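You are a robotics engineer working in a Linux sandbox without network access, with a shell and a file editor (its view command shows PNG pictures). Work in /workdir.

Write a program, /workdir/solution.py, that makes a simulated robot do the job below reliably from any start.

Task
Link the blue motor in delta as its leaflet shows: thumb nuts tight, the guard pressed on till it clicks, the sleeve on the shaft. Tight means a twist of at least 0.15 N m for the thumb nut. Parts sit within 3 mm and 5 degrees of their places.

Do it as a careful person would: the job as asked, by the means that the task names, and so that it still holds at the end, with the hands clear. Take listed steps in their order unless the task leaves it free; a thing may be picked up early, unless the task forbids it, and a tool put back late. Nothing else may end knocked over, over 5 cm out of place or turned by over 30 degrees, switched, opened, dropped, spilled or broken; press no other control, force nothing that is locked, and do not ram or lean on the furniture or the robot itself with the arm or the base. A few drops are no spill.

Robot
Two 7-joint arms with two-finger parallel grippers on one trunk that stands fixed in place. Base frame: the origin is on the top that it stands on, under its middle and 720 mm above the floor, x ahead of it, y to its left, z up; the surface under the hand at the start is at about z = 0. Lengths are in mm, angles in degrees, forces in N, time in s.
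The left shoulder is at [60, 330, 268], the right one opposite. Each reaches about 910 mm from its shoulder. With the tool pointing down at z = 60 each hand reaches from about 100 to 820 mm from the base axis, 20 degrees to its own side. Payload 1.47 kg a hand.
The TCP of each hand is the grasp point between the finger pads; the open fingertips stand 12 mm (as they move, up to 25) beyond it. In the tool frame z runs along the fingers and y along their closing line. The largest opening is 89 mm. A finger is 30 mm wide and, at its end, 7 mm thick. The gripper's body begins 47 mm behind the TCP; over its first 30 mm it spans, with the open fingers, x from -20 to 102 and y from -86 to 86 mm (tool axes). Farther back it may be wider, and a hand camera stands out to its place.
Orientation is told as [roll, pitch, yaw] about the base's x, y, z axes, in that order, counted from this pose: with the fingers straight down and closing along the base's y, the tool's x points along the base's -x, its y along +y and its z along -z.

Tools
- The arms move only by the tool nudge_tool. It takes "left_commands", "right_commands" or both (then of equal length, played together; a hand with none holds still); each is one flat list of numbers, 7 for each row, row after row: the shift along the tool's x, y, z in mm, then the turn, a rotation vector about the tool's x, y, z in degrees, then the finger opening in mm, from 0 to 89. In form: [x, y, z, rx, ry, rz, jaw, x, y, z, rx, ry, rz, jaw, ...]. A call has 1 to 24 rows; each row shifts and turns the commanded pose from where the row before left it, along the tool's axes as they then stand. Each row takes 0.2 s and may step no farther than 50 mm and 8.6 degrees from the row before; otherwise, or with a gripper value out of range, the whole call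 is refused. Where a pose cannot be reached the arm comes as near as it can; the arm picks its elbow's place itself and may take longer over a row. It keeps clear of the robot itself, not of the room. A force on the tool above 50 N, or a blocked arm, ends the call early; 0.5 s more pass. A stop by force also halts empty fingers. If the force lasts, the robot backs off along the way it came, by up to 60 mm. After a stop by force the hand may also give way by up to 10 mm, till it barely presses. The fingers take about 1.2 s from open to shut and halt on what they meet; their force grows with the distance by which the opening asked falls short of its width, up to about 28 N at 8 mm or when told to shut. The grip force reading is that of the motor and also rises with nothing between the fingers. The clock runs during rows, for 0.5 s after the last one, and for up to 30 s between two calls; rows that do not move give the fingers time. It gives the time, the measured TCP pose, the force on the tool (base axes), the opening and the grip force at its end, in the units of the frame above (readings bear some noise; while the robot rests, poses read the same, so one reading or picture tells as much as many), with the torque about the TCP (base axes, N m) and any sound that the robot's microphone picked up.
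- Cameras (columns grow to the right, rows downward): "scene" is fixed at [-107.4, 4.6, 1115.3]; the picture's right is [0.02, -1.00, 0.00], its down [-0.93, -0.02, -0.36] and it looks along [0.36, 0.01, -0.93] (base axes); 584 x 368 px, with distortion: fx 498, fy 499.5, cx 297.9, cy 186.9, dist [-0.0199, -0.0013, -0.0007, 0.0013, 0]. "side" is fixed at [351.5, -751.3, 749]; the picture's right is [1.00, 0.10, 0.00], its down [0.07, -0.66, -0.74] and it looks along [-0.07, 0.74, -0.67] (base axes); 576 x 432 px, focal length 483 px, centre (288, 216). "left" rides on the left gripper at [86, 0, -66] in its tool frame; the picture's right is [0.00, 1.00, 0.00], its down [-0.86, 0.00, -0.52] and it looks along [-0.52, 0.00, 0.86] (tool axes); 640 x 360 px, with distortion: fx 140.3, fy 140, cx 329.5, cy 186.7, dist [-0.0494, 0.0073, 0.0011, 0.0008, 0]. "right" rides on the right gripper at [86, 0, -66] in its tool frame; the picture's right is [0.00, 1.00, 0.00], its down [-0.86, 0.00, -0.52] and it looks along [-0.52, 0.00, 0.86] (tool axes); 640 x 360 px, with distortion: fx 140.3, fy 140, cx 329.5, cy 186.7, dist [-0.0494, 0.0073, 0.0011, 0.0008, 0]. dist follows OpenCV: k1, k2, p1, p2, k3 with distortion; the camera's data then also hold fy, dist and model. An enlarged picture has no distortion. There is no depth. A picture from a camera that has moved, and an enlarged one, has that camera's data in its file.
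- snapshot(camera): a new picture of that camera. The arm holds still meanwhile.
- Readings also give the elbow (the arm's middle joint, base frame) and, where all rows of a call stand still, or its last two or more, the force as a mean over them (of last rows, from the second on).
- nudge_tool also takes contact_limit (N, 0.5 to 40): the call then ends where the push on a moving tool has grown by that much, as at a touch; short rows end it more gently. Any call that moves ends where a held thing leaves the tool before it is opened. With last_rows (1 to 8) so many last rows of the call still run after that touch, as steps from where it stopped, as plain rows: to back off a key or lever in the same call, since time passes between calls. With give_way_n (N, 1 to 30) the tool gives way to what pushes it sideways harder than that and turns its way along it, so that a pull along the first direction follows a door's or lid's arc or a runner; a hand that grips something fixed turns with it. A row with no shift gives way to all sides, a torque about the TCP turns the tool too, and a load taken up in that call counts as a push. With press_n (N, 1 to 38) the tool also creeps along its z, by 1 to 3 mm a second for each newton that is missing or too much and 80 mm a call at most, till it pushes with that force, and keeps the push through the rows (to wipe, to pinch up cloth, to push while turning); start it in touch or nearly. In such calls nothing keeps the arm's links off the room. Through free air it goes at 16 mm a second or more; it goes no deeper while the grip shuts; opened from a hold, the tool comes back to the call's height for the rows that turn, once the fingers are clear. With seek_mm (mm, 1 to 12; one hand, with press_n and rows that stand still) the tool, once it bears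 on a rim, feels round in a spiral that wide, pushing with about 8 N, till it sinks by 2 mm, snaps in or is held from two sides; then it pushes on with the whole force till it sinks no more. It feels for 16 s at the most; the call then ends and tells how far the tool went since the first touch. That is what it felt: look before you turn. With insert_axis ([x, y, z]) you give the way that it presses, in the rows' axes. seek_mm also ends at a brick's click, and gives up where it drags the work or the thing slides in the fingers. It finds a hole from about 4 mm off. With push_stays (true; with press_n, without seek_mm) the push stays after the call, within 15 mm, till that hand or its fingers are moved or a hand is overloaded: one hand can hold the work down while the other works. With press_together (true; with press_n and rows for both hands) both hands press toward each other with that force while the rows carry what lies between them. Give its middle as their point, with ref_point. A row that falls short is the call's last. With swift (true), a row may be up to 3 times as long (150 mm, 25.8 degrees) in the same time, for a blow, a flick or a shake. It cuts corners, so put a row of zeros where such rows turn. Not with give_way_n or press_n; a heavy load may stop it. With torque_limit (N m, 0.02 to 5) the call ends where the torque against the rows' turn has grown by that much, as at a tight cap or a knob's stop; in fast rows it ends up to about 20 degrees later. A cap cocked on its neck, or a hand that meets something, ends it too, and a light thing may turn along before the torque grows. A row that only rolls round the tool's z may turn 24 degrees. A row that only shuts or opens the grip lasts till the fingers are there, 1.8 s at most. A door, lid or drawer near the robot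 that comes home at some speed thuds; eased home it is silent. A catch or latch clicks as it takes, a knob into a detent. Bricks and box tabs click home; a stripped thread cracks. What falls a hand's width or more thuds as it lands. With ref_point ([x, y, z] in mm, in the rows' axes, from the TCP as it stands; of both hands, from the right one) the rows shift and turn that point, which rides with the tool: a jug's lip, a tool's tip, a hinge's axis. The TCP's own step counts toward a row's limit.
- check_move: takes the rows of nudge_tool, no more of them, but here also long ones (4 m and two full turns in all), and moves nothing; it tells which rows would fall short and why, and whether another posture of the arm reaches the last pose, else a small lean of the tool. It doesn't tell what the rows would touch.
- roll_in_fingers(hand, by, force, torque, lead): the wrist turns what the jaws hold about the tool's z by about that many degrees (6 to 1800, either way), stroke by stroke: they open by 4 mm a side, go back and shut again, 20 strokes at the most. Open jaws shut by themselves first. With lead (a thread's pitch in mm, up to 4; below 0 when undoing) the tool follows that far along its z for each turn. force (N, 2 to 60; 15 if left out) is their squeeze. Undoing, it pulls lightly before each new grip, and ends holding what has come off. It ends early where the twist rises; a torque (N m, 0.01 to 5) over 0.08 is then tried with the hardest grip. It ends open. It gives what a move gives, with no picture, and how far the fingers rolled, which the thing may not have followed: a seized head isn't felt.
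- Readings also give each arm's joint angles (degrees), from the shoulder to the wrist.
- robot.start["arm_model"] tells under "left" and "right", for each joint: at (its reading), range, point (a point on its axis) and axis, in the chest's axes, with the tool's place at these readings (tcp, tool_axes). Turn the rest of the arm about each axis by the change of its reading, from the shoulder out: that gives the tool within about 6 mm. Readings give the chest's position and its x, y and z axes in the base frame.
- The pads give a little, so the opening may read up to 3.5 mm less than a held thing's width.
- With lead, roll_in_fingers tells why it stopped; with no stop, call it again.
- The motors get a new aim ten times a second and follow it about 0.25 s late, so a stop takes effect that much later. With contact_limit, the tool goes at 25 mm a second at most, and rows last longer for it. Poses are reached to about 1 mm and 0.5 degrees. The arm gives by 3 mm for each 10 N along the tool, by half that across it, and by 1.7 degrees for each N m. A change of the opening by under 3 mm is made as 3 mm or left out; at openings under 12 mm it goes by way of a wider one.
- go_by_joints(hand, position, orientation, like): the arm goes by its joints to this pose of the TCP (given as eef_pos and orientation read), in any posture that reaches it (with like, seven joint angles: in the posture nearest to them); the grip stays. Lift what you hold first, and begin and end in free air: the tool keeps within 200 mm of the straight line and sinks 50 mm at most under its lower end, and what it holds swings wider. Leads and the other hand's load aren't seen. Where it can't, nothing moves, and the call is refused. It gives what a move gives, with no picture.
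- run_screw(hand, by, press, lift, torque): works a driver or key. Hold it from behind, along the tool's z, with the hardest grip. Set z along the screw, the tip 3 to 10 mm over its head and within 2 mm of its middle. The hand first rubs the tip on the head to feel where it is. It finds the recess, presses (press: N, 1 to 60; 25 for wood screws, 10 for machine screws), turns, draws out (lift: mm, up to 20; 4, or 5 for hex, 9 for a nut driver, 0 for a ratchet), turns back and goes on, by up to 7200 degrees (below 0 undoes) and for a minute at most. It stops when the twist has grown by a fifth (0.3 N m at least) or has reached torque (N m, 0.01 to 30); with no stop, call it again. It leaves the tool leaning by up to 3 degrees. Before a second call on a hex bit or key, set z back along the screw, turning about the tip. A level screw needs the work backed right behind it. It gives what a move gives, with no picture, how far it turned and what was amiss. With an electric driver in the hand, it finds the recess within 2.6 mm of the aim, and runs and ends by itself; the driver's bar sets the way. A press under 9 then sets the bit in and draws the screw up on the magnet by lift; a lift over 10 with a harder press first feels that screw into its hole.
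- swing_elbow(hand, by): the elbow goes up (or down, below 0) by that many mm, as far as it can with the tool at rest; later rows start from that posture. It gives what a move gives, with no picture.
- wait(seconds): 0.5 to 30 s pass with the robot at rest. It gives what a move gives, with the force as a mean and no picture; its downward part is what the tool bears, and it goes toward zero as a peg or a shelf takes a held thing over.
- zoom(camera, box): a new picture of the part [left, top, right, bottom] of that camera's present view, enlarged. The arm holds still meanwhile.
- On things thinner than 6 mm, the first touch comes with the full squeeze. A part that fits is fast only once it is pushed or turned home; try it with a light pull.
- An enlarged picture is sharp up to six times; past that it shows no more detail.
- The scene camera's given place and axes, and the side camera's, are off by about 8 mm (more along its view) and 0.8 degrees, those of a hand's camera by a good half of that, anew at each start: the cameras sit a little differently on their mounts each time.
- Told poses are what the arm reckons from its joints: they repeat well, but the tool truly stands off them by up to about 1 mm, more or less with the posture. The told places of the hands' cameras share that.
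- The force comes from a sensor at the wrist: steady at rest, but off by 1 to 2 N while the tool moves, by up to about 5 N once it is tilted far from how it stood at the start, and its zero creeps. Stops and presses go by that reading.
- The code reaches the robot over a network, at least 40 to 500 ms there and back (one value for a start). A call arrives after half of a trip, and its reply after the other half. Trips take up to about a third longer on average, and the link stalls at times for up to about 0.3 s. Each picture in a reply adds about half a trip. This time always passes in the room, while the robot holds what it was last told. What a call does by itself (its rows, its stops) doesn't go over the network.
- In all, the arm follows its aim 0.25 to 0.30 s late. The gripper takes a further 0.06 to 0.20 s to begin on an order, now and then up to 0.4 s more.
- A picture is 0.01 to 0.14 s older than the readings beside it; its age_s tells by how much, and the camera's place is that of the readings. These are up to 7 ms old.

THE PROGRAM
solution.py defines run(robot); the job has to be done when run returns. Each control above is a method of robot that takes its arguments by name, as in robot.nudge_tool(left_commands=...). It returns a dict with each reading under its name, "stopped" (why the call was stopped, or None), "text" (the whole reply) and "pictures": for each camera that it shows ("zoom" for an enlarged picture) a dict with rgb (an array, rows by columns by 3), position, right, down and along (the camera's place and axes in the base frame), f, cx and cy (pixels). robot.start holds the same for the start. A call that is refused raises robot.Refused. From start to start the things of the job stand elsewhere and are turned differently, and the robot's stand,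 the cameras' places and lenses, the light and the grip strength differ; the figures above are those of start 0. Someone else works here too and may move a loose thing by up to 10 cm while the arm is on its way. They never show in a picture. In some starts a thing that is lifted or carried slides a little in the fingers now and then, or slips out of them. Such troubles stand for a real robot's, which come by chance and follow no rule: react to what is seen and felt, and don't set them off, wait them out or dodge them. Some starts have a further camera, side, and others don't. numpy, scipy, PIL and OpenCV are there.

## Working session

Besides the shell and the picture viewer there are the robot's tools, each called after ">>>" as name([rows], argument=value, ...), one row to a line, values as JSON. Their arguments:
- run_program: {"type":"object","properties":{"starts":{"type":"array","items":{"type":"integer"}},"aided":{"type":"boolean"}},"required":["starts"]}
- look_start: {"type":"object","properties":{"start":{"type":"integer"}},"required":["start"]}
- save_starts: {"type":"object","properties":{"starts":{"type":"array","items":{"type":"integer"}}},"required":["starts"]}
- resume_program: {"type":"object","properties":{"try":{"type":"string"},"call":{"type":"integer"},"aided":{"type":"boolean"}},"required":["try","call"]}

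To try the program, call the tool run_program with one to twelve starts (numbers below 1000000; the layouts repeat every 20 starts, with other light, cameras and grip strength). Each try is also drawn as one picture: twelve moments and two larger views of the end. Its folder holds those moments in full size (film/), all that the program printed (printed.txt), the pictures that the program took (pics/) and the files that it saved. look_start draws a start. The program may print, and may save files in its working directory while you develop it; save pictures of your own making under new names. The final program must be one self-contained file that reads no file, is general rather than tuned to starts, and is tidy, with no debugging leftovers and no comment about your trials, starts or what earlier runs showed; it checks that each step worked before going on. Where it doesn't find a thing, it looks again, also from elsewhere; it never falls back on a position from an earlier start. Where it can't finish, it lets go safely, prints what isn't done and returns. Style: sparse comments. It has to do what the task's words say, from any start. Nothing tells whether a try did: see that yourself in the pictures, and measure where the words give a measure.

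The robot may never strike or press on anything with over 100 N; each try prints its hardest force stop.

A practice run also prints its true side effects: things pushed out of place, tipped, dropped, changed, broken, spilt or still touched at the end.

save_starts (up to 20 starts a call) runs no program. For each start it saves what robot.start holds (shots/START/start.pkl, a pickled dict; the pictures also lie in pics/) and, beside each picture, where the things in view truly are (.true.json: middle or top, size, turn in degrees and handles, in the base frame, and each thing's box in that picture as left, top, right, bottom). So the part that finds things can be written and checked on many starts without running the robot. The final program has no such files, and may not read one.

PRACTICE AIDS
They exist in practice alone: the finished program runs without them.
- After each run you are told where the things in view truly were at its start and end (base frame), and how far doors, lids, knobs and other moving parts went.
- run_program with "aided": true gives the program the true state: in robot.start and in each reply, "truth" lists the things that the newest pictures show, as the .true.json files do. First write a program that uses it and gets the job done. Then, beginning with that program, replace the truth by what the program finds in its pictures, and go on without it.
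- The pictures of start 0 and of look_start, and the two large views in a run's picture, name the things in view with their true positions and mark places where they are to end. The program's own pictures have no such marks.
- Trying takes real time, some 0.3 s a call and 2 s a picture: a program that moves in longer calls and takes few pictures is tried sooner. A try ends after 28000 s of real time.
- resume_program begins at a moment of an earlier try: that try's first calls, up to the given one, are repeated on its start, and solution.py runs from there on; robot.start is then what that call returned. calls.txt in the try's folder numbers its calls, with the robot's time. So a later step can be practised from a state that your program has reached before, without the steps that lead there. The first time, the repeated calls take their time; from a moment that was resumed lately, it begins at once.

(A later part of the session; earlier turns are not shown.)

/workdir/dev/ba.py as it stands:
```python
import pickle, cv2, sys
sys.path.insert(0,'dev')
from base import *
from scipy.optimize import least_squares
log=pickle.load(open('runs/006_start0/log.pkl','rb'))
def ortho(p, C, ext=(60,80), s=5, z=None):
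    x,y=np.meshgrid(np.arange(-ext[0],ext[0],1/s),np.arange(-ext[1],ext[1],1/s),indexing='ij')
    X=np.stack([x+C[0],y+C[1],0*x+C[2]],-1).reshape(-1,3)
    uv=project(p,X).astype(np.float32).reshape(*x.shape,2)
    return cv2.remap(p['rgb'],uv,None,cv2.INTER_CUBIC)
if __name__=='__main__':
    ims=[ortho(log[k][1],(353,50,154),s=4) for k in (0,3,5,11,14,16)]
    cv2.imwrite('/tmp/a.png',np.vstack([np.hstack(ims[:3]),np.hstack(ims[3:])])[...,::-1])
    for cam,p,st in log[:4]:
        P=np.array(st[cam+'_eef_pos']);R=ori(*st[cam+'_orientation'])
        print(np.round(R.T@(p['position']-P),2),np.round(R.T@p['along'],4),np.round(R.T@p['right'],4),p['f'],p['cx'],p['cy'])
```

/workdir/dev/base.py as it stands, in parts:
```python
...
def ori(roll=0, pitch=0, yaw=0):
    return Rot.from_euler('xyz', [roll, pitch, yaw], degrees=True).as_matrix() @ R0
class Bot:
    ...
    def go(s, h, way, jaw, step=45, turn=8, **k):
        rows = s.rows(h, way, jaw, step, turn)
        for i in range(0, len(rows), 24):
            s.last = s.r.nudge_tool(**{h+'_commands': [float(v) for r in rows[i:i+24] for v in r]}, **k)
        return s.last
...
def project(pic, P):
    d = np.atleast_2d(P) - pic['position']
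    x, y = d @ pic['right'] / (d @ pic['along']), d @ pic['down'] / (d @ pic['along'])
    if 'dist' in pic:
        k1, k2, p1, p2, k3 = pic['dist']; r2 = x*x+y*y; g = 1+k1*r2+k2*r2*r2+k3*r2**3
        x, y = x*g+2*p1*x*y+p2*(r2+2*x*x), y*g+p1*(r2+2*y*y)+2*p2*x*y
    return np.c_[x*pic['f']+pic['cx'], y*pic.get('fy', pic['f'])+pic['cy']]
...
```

View /tmp/a.png

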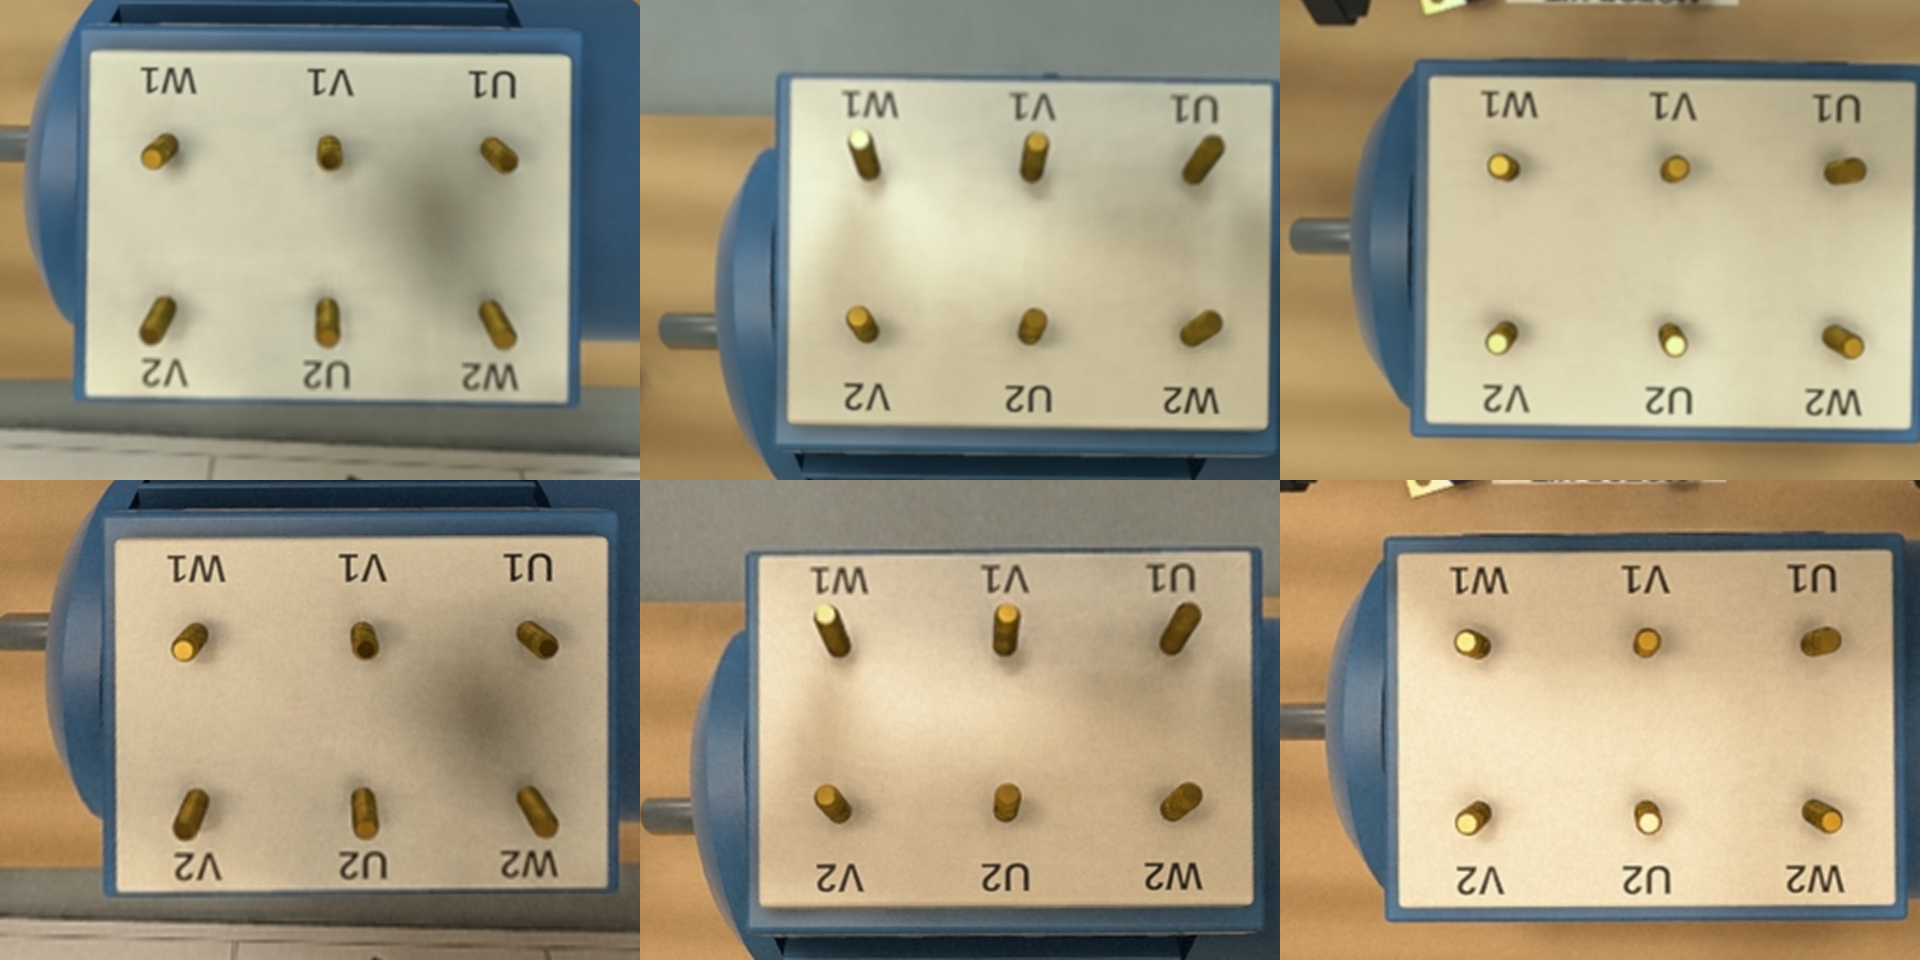

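```bash
cd /workdir; cat > dev/ba2.py <<'EOF'
import pickle, cv2, sys
sys.path.insert(0,'dev')
from base import *
from ba import ortho, log
from scipy.optimize import least_squares
from scipy import ndimage as ni
C=np.array([353,50,154.]); S=5
LAB=np.array([[sx*36.5,y] for sx in (-1,1) for y in (-42,0,42)])
obs=[]
for k,(cam,p,st) in enumerate(log):
    im=ortho(p,C,(70,90),S).astype(np.float32)
    valid=im.sum(2)>0
    g=im[...,0]
    bg=cv2.medianBlur(im[...,0].astype(np.uint8),61).astype(np.float32)
    bgb=cv2.medianBlur(im[...,2].astype(np.uint8),61).astype(np.float32)
    d=np.clip(1-g/np.maximum(bg,1),0,1); db=np.clip(1-im[...,2]/np.maximum(bgb,1),0,1)
    # plate mask
    cream=(im[...,0]>im[...,2]*1.0)&(im[...,2]>im[...,0]*.6)&(im[...,0]>90)
    lab,n=ni.label(ni.binary_opening(cream,iterations=2)); 
    ids,c=np.unique(lab[200:500,250:650],return_counts=True); c[ids==0]=0
    m=ni.binary_fill_holes(lab==ids[c.argmax()])
    ink=(d>.25)&ni.binary_erosion(m,iterations=3)&(db-d<.15)
    grp,n=ni.label(ni.binary_dilation(ni.binary_opening(ink,iterations=1),np.ones((3,15))))
    pts=[]
    for i,sl in enumerate(ni.find_objects(grp)):
        hh,ww=(sl[0].stop-sl[0].start)/S,(sl[1].stop-sl[1].start)/S
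        if 6<hh<9.5 and 12<ww<19:
            mm=ni.binary_dilation(grp==i+1,iterations=2)
            w=np.clip(d-.08,0,1)*mm
            cy,cx=ni.center_of_mass(w); pts.append([cy/S-70,cx/S-90])
    pts=np.array(pts)
    best=None
    for q in pts:
        for l in LAB:
            t=q-l
            if np.abs(t).max()>20: continue
            D=np.linalg.norm(pts[:,None]-t-LAB,axis=2)
            sc=(D.min(1)<4).sum()
            if best is None or sc>best[0]: best=(sc,D)
    D=best[1]
    for q,row in zip(pts,D):
        if row.min()<4: obs.append((k,row.argmin(),project(p,[*(q+C[:2]),C[2]])[0]))
    print(k,best[0],end='; ')
print()
A=np.array([[0,1,0],[-.8559,0,-.517],[-.517,0,.8559]]).T; A=Rot.from_matrix(A).as_matrix()
def cam(k,x,mode):
    h,p,st=log[k]; c=x[:6] if h=='right' else x[6:12]
    if mode=='cam':
        Q=Rot.from_matrix(np.c_[p['right'],p['down'],p['along']]).as_matrix(); R=Q@A.T; pos=p['position']
    else:
        R=ori(*st[h+'_orientation']); pos=st[h+'_eef_pos']+R@[86,0,-66.7]
    Q=R@Rot.from_rotvec(np.radians(c[3:])).as_matrix()@A
    return dict(p,position=pos+R@c[:3],right=Q[:,0],down=Q[:,1],along=Q[:,2])
for mode in ('cam','tool'):
    def res(x):
        L=x[12:24].reshape(6,2); cs={k:cam(k,x,mode) for k in range(len(log))}
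        return np.concatenate([project(cs[k],[*L[i],x[24]])[0]-uv for k,i,uv in obs])
    x0=np.r_[np.zeros(12),(LAB+C[:2]).ravel(),154]
    r=least_squares(res,x0,loss='soft_l1')
    np.set_printoptions(precision=2,suppress=True,linewidth=200)
    print(mode,r.x[:12],r.x[12:24].reshape(6,2),r.x[24],np.std(r.fun))
    e=r.fun.reshape(-1,2)
    for k in range(len(log)):
        ee=e[[o[0]==k for o in obs]]; print(k,ee.mean(0),ee.std(0),end=' | ')
    print()
    if mode=='cam': pickle.dump([cam(k,r.x,mode) for k in range(len(log))],open('dev/cams006.pkl','wb'))
EOF
python3 dev/ba2.py
```

```text
0 6; 1 6; 2 6; 3 6; 4 6; 5 6; 6 6; 7 6; 8 4; 9 6; 10 6; 11 6; 12 6; 13 5; 14 6; 15 6; 16 6; 17 6; 18 6; 19 4; 20 6; 21 6; 
cam [-3.49  8.24 -0.1   0.52  0.13 -0.72 -1.39 -0.62  4.95 -0.46 -0.84 -0.03] [[317.15  20.49]
 [316.91  60.12]
 [316.61 100.6 ]
 [389.36  19.98]
 [389.05  60.31]
 [389.01 100.75]] 155.09563641501634 0.8234131009735896
0 [1.07 1.07] [0.41 0.33] | 1 [1.78 0.04] [0.32 0.13] | 2 [ 0.27 -0.6 ] [0.19 0.2 ] | 3 [-0.72  0.14] [0.38 0.12] | 4 [-0.01 -0.33] [0.08 0.27] | 5 [-0.83 -0.24] [0.3  0.11] | 6 [-0.99  0.31] [0.48 0.28] | 7 [-0.56  1.4 ] [0.46 0.56] | 8 [-1.66 -0.88] [0.38 0.08] | 9 [ 0.72 -0.14] [0.26 0.13] | 10 [ 0.45 -0.31] [0.27 0.09] | 11 [-1.43 -0.71] [0.29 0.36] | 12 [-0.49 -0.98] [0.26 0.25] | 13 [ 0.69 -0.42] [0.15 0.12] | 14 [0.31 0.78] [0.21 0.18] | 15 [ 0.52 -0.13] [0.22 0.26] | 16 [0.45 0.65] [0.21 0.24] | 17 [-0.42  1.09] [0.12 0.27] | 18 [-1.27  0.55] [0.31 0.19] | 19 [0.06 0.33] [0.75 0.41] | 20 [ 0.55 -0.36] [0.19 0.28] | 21 [ 0.26 -0.9 ] [0.65 0.71] | 
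tool [-3.89  7.04  1.1   0.01  0.1  -0.45 -2.34 -0.43  5.12 -0.49 -0.43  0.46] [[317.09  21.02]
 [317.24  60.35]
 [317.27 100.4 ]
 [388.7   20.02]
 [388.67  60.07]
 [388.9  100.12]] 155.44522865774815 0.3188775705943596
0 [0.12 0.05] [0.19 0.04] | 1 [-0.48 -0.07] [0.12 0.15] | 2 [-0.44  0.27] [0.12 0.24] | 3 [ 0.35 -0.  ] [0.11 0.11] | 4 [0.11 0.06] [0.16 0.1 ] | 5 [-0.08  0.17] [0.1  0.08] | 6 [ 0.75 -0.3 ] [0.13 0.09] | 7 [-0.05 -0.29] [0.07 0.16] | 8 [-0.21  0.05] [0.32 0.03] | 9 [0.02 0.  ] [0.08 0.22] | 10 [-0.04  0.08] [0.13 0.16] | 11 [0.31 0.26] [0.15 0.12] | 12 [-0.12  0.17] [0.13 0.16] | 13 [ 0.09 -0.2 ] [0.13 0.04] | 14 [0.14 0.15] [0.15 0.13] | 15 [-0.03  0.18] [0.12 0.1 ] | 16 [ 0.06 -0.27] [0.15 0.16] | 17 [-0.03 -0.33] [0.16 0.28] | 18 [ 0.29 -0.2 ] [0.15 0.17] | 19 [-0.55 -0.02] [0.66 0.1 ] | 20 [-0.32  0.1 ] [0.13 0.12] | 21 [-0.2   0.07] [0.52 0.66] | 
```

```bash
cd /workdir; sed -i "s/if mode=='cam': pickle.dump/if mode=='tool': pickle.dump/" dev/ba2.py; python3 dev/ba2.py >/dev/null; cat > dev/rectv.py <<'EOF'
import cv2, sys
sys.path.insert(0,'dev')
from base import *
def rect(p, O, U, V, ur, vr, s, g=10, gamma=1):
    u,v=np.meshgrid(np.arange(*ur,1/s),np.arange(*vr,1/s))
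    X=np.array(O)+u.reshape(-1,1)*np.array(U)+v.reshape(-1,1)*np.array(V)
    uv=project(p,X).astype(np.float32).reshape(*u.shape,2)
    im=cv2.remap(p['rgb'],uv,None,cv2.INTER_CUBIC)
    im=(255*(im/255.)**gamma).astype(np.uint8)
    o=im.copy()
    for a in range(int(np.ceil(ur[0]/g))*g,ur[1],g):
        x=int((a-ur[0])*s); cv2.line(o,(x,0),(x,im.shape[0]),(255,0,0) if a==0 else (0,255,255),1)
        cv2.putText(im,str(a),(x-10,12),0,.35,(255,0,255))
    for a in range(int(np.ceil(vr[0]/g))*g,vr[1],g):
        y=int((a-vr[0])*s); cv2.line(o,(0,y),(im.shape[1],y),(255,0,0) if a==0 else (0,255,255),1)
        cv2.putText(im,str(a),(0,y+4),0,.35,(255,0,255))
    return cv2.addWeighted(im,.7,o,.3,0)
EOF
python3 -c "
import pickle,sys; sys.path.insert(0,'dev')
from rectv import *
c=pickle.load(open('dev/cams006.pkl','rb'))
a=rect(c[5],(353,60,155.4),(0,1,0),(1,0,0),(-75,75),(-55,55),6)
b=rect(c[16],(353,60,155.4),(0,1,0),(1,0,0),(-75,75),(-55,55),6)
d=rect(c[11],(373,60,155.4),(0,1,0),(0,0,-1),(-75,75),(-25,15),6)
e=rect(c[14],(333,60,155.4),(0,1,0),(0,0,-1),(-75,75),(-25,15),6)
f=rect(c[11],(353,60,80),(0,1,0),(0,0,-1),(-160,-70),(-25,25),6)
g=rect(c[14],(353,60,80),(0,1,0),(0,0,-1),(-160,-70),(-25,25),6)
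h=rect(c[16],(353,60,80),(0,1,0),(1,0,0),(-160,-40),(-25,25),6)
cv2.imwrite('/tmp/a.png',np.vstack([np.hstack([a,b]),np.hstack([d,e]),np.hstack([f,g,h])])[...,::-1])
"
cat dev/base.py > solution.py; cat >> solution.py <<'EOF'
def run(robot):
    b = Bot(robot)
    b.go('right', [((353,60,230), ori(0,0,-90))], 30)
    def show(t): print(t, b.last['time_s'], b.last['right_eef_pos'], b.last['right_orientation'], b.last['right_force'], b.last['right_opening'])
    show('go')
    b.last=robot.wait(seconds=1); show('wait')
    for row in ([0]*6,[0]*6,[.3,0,0,0,0,0],[.3,0,0,0,0,0],[.3,0,0,0,0,0],[.3,0,0,0,0,0],[-.3,0,0,0,0,0],[-.3,0,0,0,0,0],[-.3,0,0,0,0,0],[0,1,0,0,0,0],[0,1,0,0,0,0],[0,-2,0,0,0,0],[0,0,5,0,0,0],[0,0,5,0,0,0],[0,0,-10,0,0,0],[0,0,10,0,0,0],[0,0,-10,0,0,0],[0,0,0,0,0,5],[0,0,0,0,0,-5],[0]*6):
        b.last=robot.nudge_tool(right_commands=[*row,30]); show(row)
    b.last=robot.wait(seconds=1); show('wait')
    for k in range(4):
        b.last=robot.nudge_tool(right_commands=[0,0,1,0,0,0,30]*5, contact_limit=3); show('cl')
    print(b.last['text'])
EOF
```

```text
(no output)
```

View /tmp/a.png

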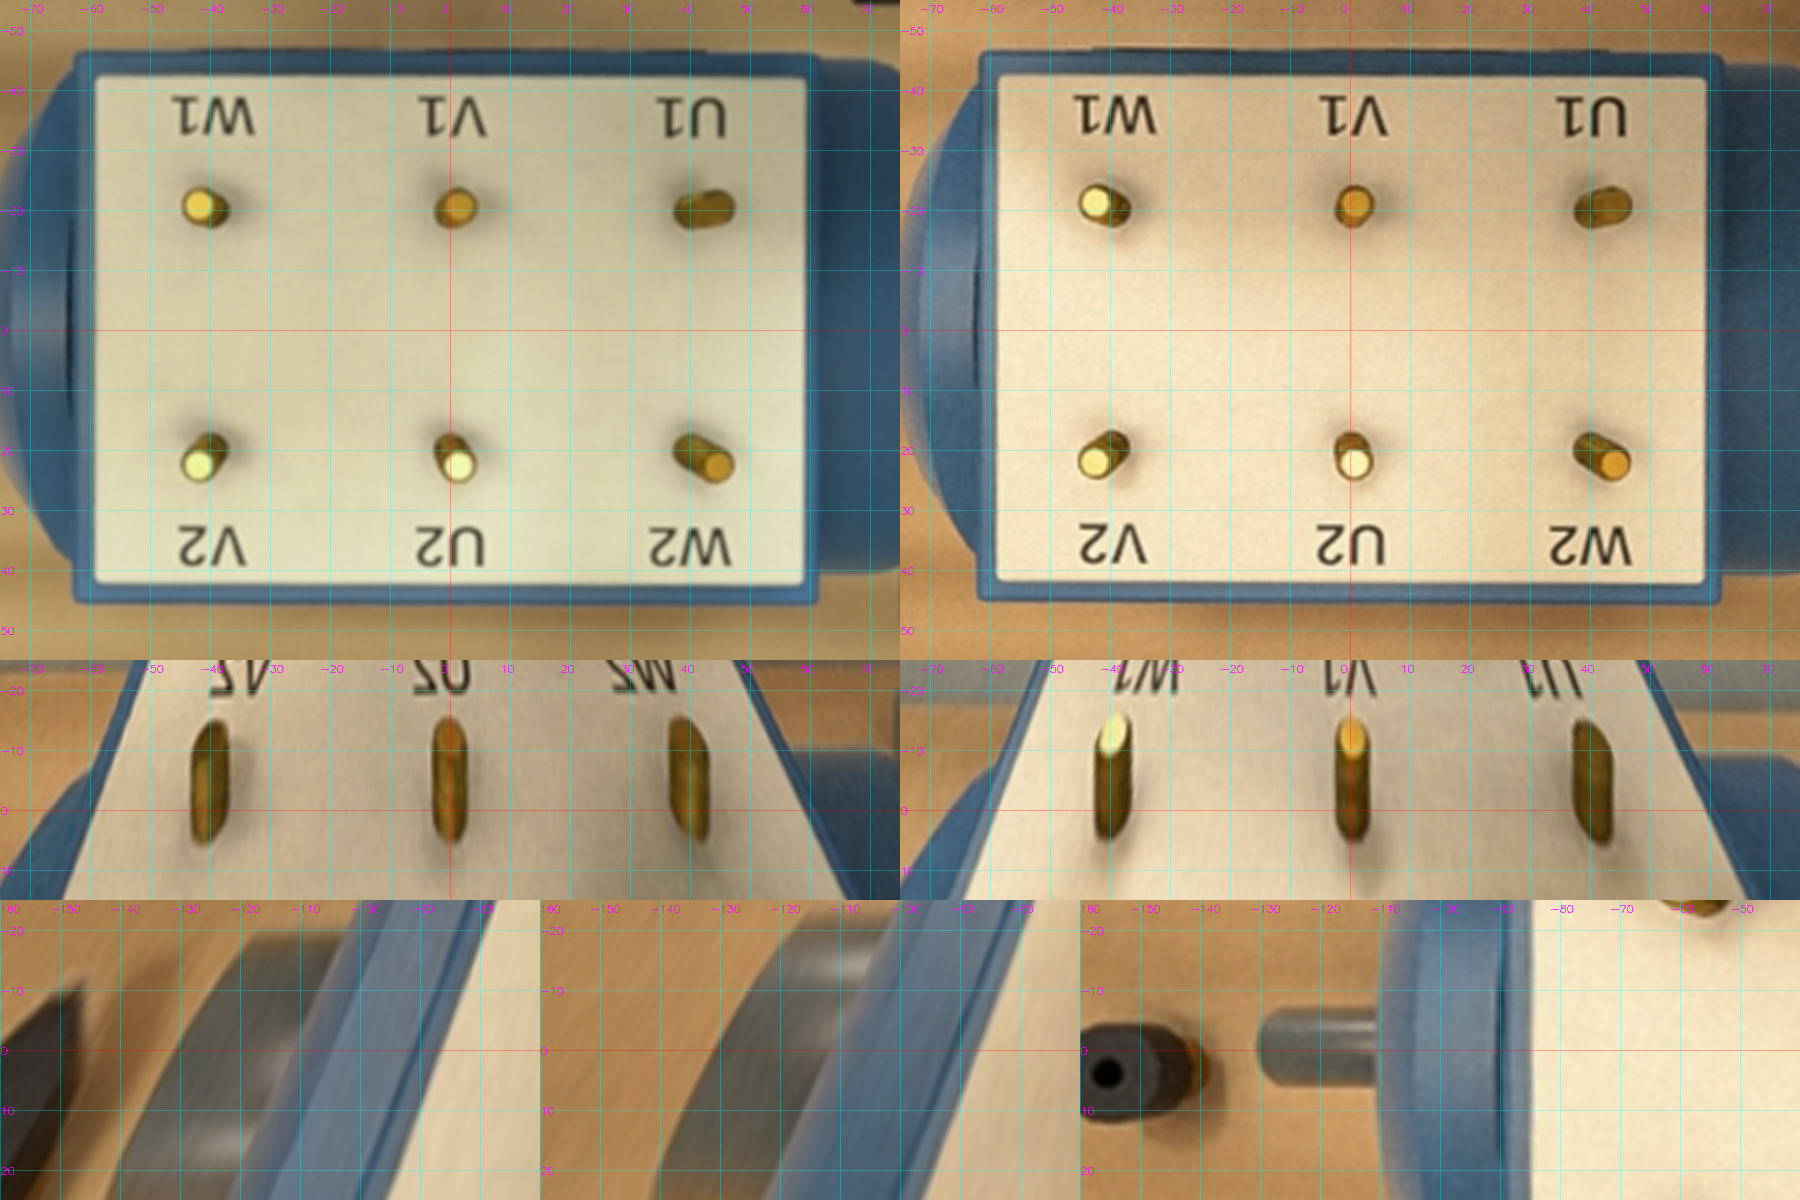

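>>> run_program(starts=[0])

```text
start 0: the program ran to its end; ended at 30 s after 27 calls; force stops 0; side effects: none; picture: runs/007_start0/film.png
truly, at the start (base frame, mm): blue strap link middle [236.0, -18.0, 15.0], turned -163.0 degrees; blue strap link middle [370.0, 404.0, 15.0], turned 176.0 degrees; blue strap link middle [296.0, 335.0, 15.0], turned -90.0 degrees; shaft sleeve middle [296.0, -212.0, 21.0], turned 89.0 degrees; thumb nut middle [232.0, 81.0, 21.0], turned -162.0 degrees; thumb nut middle [401.0, -308.0, 21.0], turned -60.0 degrees; thumb nut middle [503.0, -328.0, 12.0], turned -35.0 degrees; thumb nut middle [483.0, -156.0, 21.0], turned 115.0 degrees; thumb nut middle [360.0, -128.0, 21.0], turned -82.0 degrees; thumb nut middle [333.0, -317.0, 21.0], turned -107.0 degrees; clear guard middle [410.0, 285.0, 39.0], turned -90.0 degrees; blue motor middle [353.0, 52.0, 89.0], turned -90.0 degrees; motor kit board middle [358.0, 50.0, 7.0], turned -90.0 degrees; motor leaflet middle [616.0, 54.0, 133.0], turned -92.0 degrees
truly, at the end (base frame, mm): blue strap link middle [236.0, -18.0, 15.0], turned -163.0 degrees; blue strap link middle [370.0, 404.0, 15.0], turned 176.0 degrees; blue strap link middle [296.0, 335.0, 15.0], turned -90.0 degrees; shaft sleeve middle [296.0, -212.0, 21.0], turned 89.0 degrees; thumb nut middle [232.0, 81.0, 21.0], turned -162.0 degrees; thumb nut middle [401.0, -308.0, 21.0], turned -60.0 degrees; thumb nut middle [503.0, -328.0, 12.0], turned -35.0 degrees; thumb nut middle [483.0, -156.0, 21.0], turned 115.0 degrees; thumb nut middle [360.0, -128.0, 21.0], turned -82.0 degrees; thumb nut middle [333.0, -317.0, 21.0], turned -107.0 degrees; clear guard middle [410.0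, 285.0, 39.0], turned -90.0 degrees; blue motor middle [353.0, 52.0, 89.0], turned -90.0 degrees; motor kit board middle [358.0, 50.0, 7.0], turned -90.0 degrees; motor leaflet middle [616.0, 54.0, 133.0], turned -92.0 degrees
60.8, 229.6] [-0.2, -0.1, -90.0] [0.0, -0.7, -0.3] 30.0
[0.3, 0, 0, 0, 0, 0] 9.6 [352.9, 60.8, 229.7] [-0.2, -0.1, -90.0] [-0.1, -0.7, -0.3] 30.0
[-0.3, 0, 0, 0, 0, 0] 10.5 [352.9, 60.8, 229.7] [-0.2, -0.1, -90.0] [-0.1, -0.6, -0.3] 30.0
[-0.3, 0, 0, 0, 0, 0] 11.3 [352.9, 60.8, 229.7] [-0.2, -0.1, -90.0] [-0.1, -0.7, -0.3] 30.0
[-0.3, 0, 0, 0, 0, 0] 12.1 [352.9, 60.8, 229.7] [-0.2, -0.1, -90.0] [-0.1, -0.6, -0.3] 30.0
[0, 1, 0, 0, 0, 0] 13.0 [353.9, 59.4, 229.8] [-0.2, -0.1, -90.0] [0.2, -0.6, -0.2] 30.0
[0, 1, 0, 0, 0, 0] 13.8 [355.0, 60.6, 230.0] [-0.2, -0.1, -90.0] [-0.1, -0.4, -0.1] 30.0
[0, -2, 0, 0, 0, 0] 14.6 [352.8, 59.8, 229.6] [-0.2, -0.1, -90.0] [0.0, -0.2, -0.4] 30.0
[0, 0, 5, 0, 0, 0] 15.5 [352.7, 60.1, 225.1] [-0.2, -0.1, -90.0] [0.1, 0.0, -0.1] 30.0
[0, 0, 5, 0, 0, 0] 16.3 [353.0, 60.7, 219.9] [-0.2, -0.1, -90.0] [-0.1, -0.2, -0.1] 30.0
[0, 0, -10, 0, 0, 0] 17.1 [352.7, 60.2, 229.9] [-0.2, -0.1, -90.0] [0.3, -0.3, -0.7] 30.0
[0, 0, 10, 0, 0, 0] 18.0 [353.0, 60.4, 220.0] [-0.2, -0.1, -90.0] [-0.1, -0.2, -0.2] 30.0
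[0, 0, -10, 0, 0, 0] 18.8 [352.3, 59.8, 229.8] [-0.2, -0.1, -90.0] [-0.2, 0.0, -0.2] 30.0
[0, 0, 0, 0, 0, 5] 19.6 [352.4, 59.8, 229.7] [-0.2, -0.1, -94.8] [-0.2, -0.3, -0.3] 30.0
[0, 0, 0, 0, 0, -5] 20.5 [352.4, 59.9, 229.6] [-0.2, -0.1, -89.7] [-0.1, -0.1, -0.4] 30.0
[0, 0, 0, 0, 0, 0] 21.3 [352.4, 59.9, 229.6] [-0.2, -0.1, -89.8] [-0.1, -0.1, -0.3] 30.0
wait 22.9 [352.4, 59.8, 229.6] [-0.2, -0.1, -89.8] [-0.2, -0.1, -0.3] 30.0
cl 24.6 [352.5, 59.9, 225.1] [-0.2, -0.1, -89.8] [0.0, 0.0, -0.3] 30.0
cl 26.2 [352.8, 60.3, 219.5] [-0.2, -0.1, -89.8] [0.0, -0.3, -0.1] 30.0
cl 27.8 [353.0, 60.4, 214.8] [-0.2, -0.1, -89.8] [0.3, -0.3, 0.1] 30.0
cl 29.4 [352.8, 60.3, 210.2] [-0.2, -0.1, -89.8] [0.1, -0.5, -0.3] 30.0
time_s: 29.4
left_eef_pos: [332.7, 206.2, 398.2]
left_orientation: [0.0, 0.0, 0.0]
left_force: [0.1, 0.0, -0.1]
left_ft_torque: [-0.01, 0.02, 0.0]
left_opening: 88.9
left_grasp_force: 0.2
left_joint angles: [67.4, -38.3, -26.4, 117.6, -16.2, 97.4, -135.9]
left_elbow: [26.3, 472.9, 527.1]
right_eef_pos: [352.8, 60.3, 210.2]
right_orientation: [-0.2, -0.1, -89.8]
right_force: [0.1, -0.5, -0.3]
right_ft_torque: [0.07, 0.0, 0.0]
right_opening: 30.0
right_grasp_force: 0.0
right_joint angles: [38.3, 4.8, 15.2, 114.4, -1.3, 61.2, -36.1]
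right_elbow: [109.9, -273.0, 556.0]
right joints allow a turn about the tool's z of: [210.0, -140.0]
chest position: [-0.0, -0.1, 268.2]
chest axes: [[1.0, 0.0, 0.0], [0.0, 1.0, 0.0], [0.0, 0.0, 1.0]]
```

```bash
cd /workdir; cat > dev/base2.py <<'EOF'
import numpy as np, pickle
from scipy.spatial.transform import Rotation as Rot
R0 = np.diag([-1.0, 1.0, -1.0])
def ori(roll=0, pitch=0, yaw=0):
    return Rot.from_euler('xyz', [roll, pitch, yaw], degrees=True).as_matrix() @ R0
def Ry(a): return Rot.from_euler('y',a,degrees=True).as_matrix()
def Rz(a): return Rot.from_euler('z',a,degrees=True).as_matrix()
CAM = np.array([86.0, 0, -66.7])
def project(pic, P):
    d = np.atleast_2d(P) - pic['position']
    x, y = d @ pic['right'] / (d @ pic['along']), d @ pic['down'] / (d @ pic['along'])
    if 'dist' in pic:
        k1, k2, p1, p2, k3 = pic['dist']; r2 = x*x+y*y; g = 1+k1*r2+k2*r2*r2+k3*r2**3
        x, y = x*g+2*p1*x*y+p2*(r2+2*x*x), y*g+p1*(r2+2*y*y)+2*p2*x*y
    return np.c_[x*pic['f']+pic['cx'], y*pic.get('fy', pic['f'])+pic['cy']]
LOGF=open('log.txt','w')
def say(*a): print(*a,file=LOGF,flush=True)
class Bot:
    def __init__(s, robot):
        s.r = robot; s.last = robot.start; s.cmd={h:s.pose(h) for h in('left','right')}; s.log=[]; s.cams={}
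        s.jaw={h:s.last[h+'_opening'] for h in('left','right')}
    def pose(s, h):
        return np.array(s.last[h+'_eef_pos'], float), ori(*s.last[h+'_orientation'])
    def sync(s,h): s.cmd[h]=s.pose(h)
    def rows(s, h, way, jaw, step=45, turn=8):
        p, R = s.cmd[h]; out = []
        for q, Q in way:
            q = np.array(q, float)
            rv = Rot.from_matrix(R.T @ Q).as_rotvec()
            n = max(1, int(np.ceil(max(np.linalg.norm(q-p)/step, np.degrees(np.linalg.norm(rv))/turn))))
            for i in range(n):
                out.append([*(R.T @ (q-p)/(n-i)), *np.degrees(rv/n), jaw])
                p = p + (q-p)/(n-i); R = R @ Rot.from_rotvec(rv/n).as_matrix()
        return out
    def go(s, h, way, jaw=None, step=45, turn=8, **k):
        if jaw is not None: s.jaw[h]=jaw
        rows = s.rows(h, way, s.jaw[h], step, turn)
        for i in range(0, len(rows), 24):
            s.last = s.r.nudge_tool(**{h+'_commands': [float(v) for r in rows[i:i+24] for v in r]}, **k)
            if s.last['stopped']: break
        s.cmd[h]=(np.array(way[-1][0],float),way[-1][1])
        if s.last['stopped'] or 'press_n' in k or np.linalg.norm(s.cmd[h][0]-s.pose(h)[0])>3: s.sync(h); s.show(h,'sync')
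        return s.last
    def grip(s,h,j): return s.go(h,[s.cmd[h]],j)
    def show(s,h,t=''):
        l=s.last; known=('left_','right_','chest','time_s','truth','pictures','text','left joints','right joints')
        say(t,l['time_s'],l[h+'_eef_pos'],l[h+'_orientation'],'F',l[h+'_force'],'T',l[h+'_ft_torque'],l[h+'_opening'],l[h+'_grasp_force'],{k:v for k,v in l.items() if not k.startswith(known) and v is not None})
    def zoom(b, cam, P, z=4, tag=''):
        if cam in ('left','right'):
            p, R = b.pose(cam); c = dict(f=140.3,cx=329.5,cy=186.7,fy=140.,dist=[-0.0494, 0.0073, 0.0011, 0.0008, 0]); H,W=360,640
            c.update(position=p+R@CAM, right=R@[0,1,0], down=R@[-.8559,0,-.517], along=R@[-.517,0,.8559])
        else:
            if cam not in b.cams: b.cams[cam]=b.r.snapshot(camera=cam)['pictures'][cam]
            c=b.cams[cam]; H, W = c['rgb'].shape[:2]
        u, v = project(c, P)[0]; w, hh = W/z/2, H/z/2
        u = np.clip(u, w, W-w); v = np.clip(v, hh, H-hh)
        r = b.r.zoom(camera=cam, box=[int(round(t)) for t in (u-w, v-hh, u+w, v+hh)])
        b.log.append((cam,r['pictures']['zoom'],{k:v for k,v in b.last.items() if k not in('pictures',)},tag,r.get('truth')))
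        pickle.dump(b.log,open('log.pkl','wb'))
    def tz(b,h,q,z=4,tag=''):
        p,R=b.pose(h); b.zoom(h,p+R@q,z,tag)
EOF
cat dev/base2.py > solution.py; cat >> solution.py <<'EOF'
def run(robot):
    b = Bot(robot); C=np.array([353,60,155.4]); Z=np.array([0,0,1.])
    b.go('right', [((250,-560,300), ori(0,0,-90))], 89)
    h='left'
    b.go(h, [((296,335,280), ori(0,0,90))], 40)
    for (x,y,yaw),dy,off in zip([(296,335,180),(370,404,86),(236,-18,107)],(-40,0,40),(0,1.5,3)):
        R=ori(0,0,yaw); P=np.array([x,y,37.])
        b.go(h, [((x,y,280),R),(P+Z*35,R)], 40)
        b.tz(h,(0,0,58),4,'linkpre')
        b.go(h, [(P,R)], 40, step=10); b.show(h,'at link')
        b.tz(h,(0,0,25),4,'linkat')
        b.grip(h,0); b.show(h,'grip')
        R2=ori(0,0,180); Q=C+[off,dy,28]
        b.go(h, [((x,y,260),R),(Q+Z*70,R2),(Q+Z*20,R2)]); b.show(h,'over')
        b.tz(h,(0,0,35),3,'linkover')
        b.zoom('side',Q-Z*20,6)
        b.go(h, [(Q-Z*3,R2)], step=2, contact_limit=3); b.show(h,'down')
        if b.pose(h)[0][2]>Q[2]+5:
            b.tz(h,(0,0,28),3,'linkstuck')
            b.go(h,[b.cmd[h]]*3,press_n=8,seek_mm=4); b.show(h,'seek')
        b.tz(h,(0,0,28),3,'linkdown')
        b.grip(h,26); b.show(h,'open')
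        b.go(h, [(Q+Z*45,R2)]); b.tz(h,(0,0,70),3,'linkdone')
        b.go(h, [(Q+Z*100,R2)])
    b.go(h, [((250,560,300), ori(0,0,90))], 89)
    h='right'
    for (x,y),(dx,dy),off in zip([(360,-128),(401,-308)],[(20,-40),(-20,-40)],(0,2)):
        R=ori(0,0,-180); P=np.array([x,y,9.4+11+25])
        b.go(h, [((x,y,280),R),(P+Z*35,R)], 40)
        b.tz(h,(0,0,55),4,'nutpre')
        b.go(h, [(P,R)], 40, step=10); b.show(h,'at nut')
        b.grip(h,0); b.show(h,'grip')
        Q=C+[dx+off,dy,2+11+25]
        b.go(h, [((x,y,260),R),(Q+Z*70,R),(Q+Z*18,R)]); b.show(h,'over')
        b.tz(h,(0,0,35),3,'nutover')
        b.go(h, [(Q-Z*3,R)], step=2, contact_limit=3); b.show(h,'down')
        b.tz(h,(0,0,35),3,'nutdown')
        b.zoom('side',Q-Z*20,6)
        b.go(h,[b.cmd[h]]*3,press_n=5,seek_mm=4); b.show(h,'seek')
        b.zoom('side',Q-Z*20,6)
        for k in range(3):
            b.last=robot.roll_in_fingers(hand=h,by=1800,force=15,torque=0.2,lead=1.0); b.show(h,'roll'); b.sync(h)
            say(b.last['text'][:400])
            b.zoom('side',Q-Z*20,6)
            if b.last['stopped']: break
        b.go(h, [(Q+Z*45,R)],32); b.tz(h,(0,0,70),3,'nutdone')
        b.go(h, [(Q+Z*100,R)])
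EOF
```

```text
(no output)
```

>>> run_program(starts=[0], aided=true)

```text
start 0: the program ran to its end; ended at 496 s after 92 calls; force stops 1, the hardest at 120 N; side effects: none; picture: runs/008_start0/film.png
truly, at the start (base frame, mm): blue strap link middle [236.0, -18.0, 15.0], turned -163.0 degrees; blue strap link middle [370.0, 404.0, 15.0], turned 176.0 degrees; blue strap link middle [296.0, 335.0, 15.0], turned -90.0 degrees; shaft sleeve middle [296.0, -212.0, 21.0], turned 89.0 degrees; thumb nut middle [232.0, 81.0, 21.0], turned -162.0 degrees; thumb nut middle [401.0, -308.0, 21.0], turned -60.0 degrees; thumb nut middle [503.0, -328.0, 12.0], turned -35.0 degrees; thumb nut middle [483.0, -156.0, 21.0], turned 115.0 degrees; thumb nut middle [360.0, -128.0, 21.0], turned -82.0 degrees; thumb nut middle [333.0, -317.0, 21.0], turned -107.0 degrees; clear guard middle [410.0, 285.0, 39.0], turned -90.0 degrees; blue motor middle [353.0, 52.0, 89.0], turned -90.0 degrees; motor kit board middle [358.0, 50.0, 7.0], turned -90.0 degrees; motor leaflet middle [616.0, 54.0, 133.0], turned -92.0 degrees
truly, at the end (base frame, mm): blue strap link middle [236.0, -18.0, 15.0], turned -163.0 degrees; blue strap link middle [354.0, 59.0, 161.0], turned -89.0 degrees; blue strap link middle [354.0, 20.0, 160.0], turned -89.0 degrees; shaft sleeve middle [296.0, -213.0, 21.0], turned 86.0 degrees; thumb nut middle [232.0, 81.0, 21.0], turned -162.0 degrees; thumb nut middle [335.0, 19.0, 168.0], turned -76.0 degrees; thumb nut middle [503.0, -328.0, 12.0], turned -35.0 degrees; thumb nut middle [483.0, -156.0, 21.0], turned 115.0 degrees; thumb nut middle [375.0, 19.0, 168.0], turned -85.0 degrees; thumb nut middle [333.0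, -317.0, 21.0], turned -107.0 degrees; clear guard middle [410.0, 285.0, 39.0], turned -90.0 degrees; blue motor middle [354.0, 51.0, 89.0], turned -89.0 degrees; motor kit board middle [358.0, 50.0, 7.0], turned -90.0 degrees; motor leaflet middle [616.0, 54.0, 133.0], turned -92.0 degrees
```

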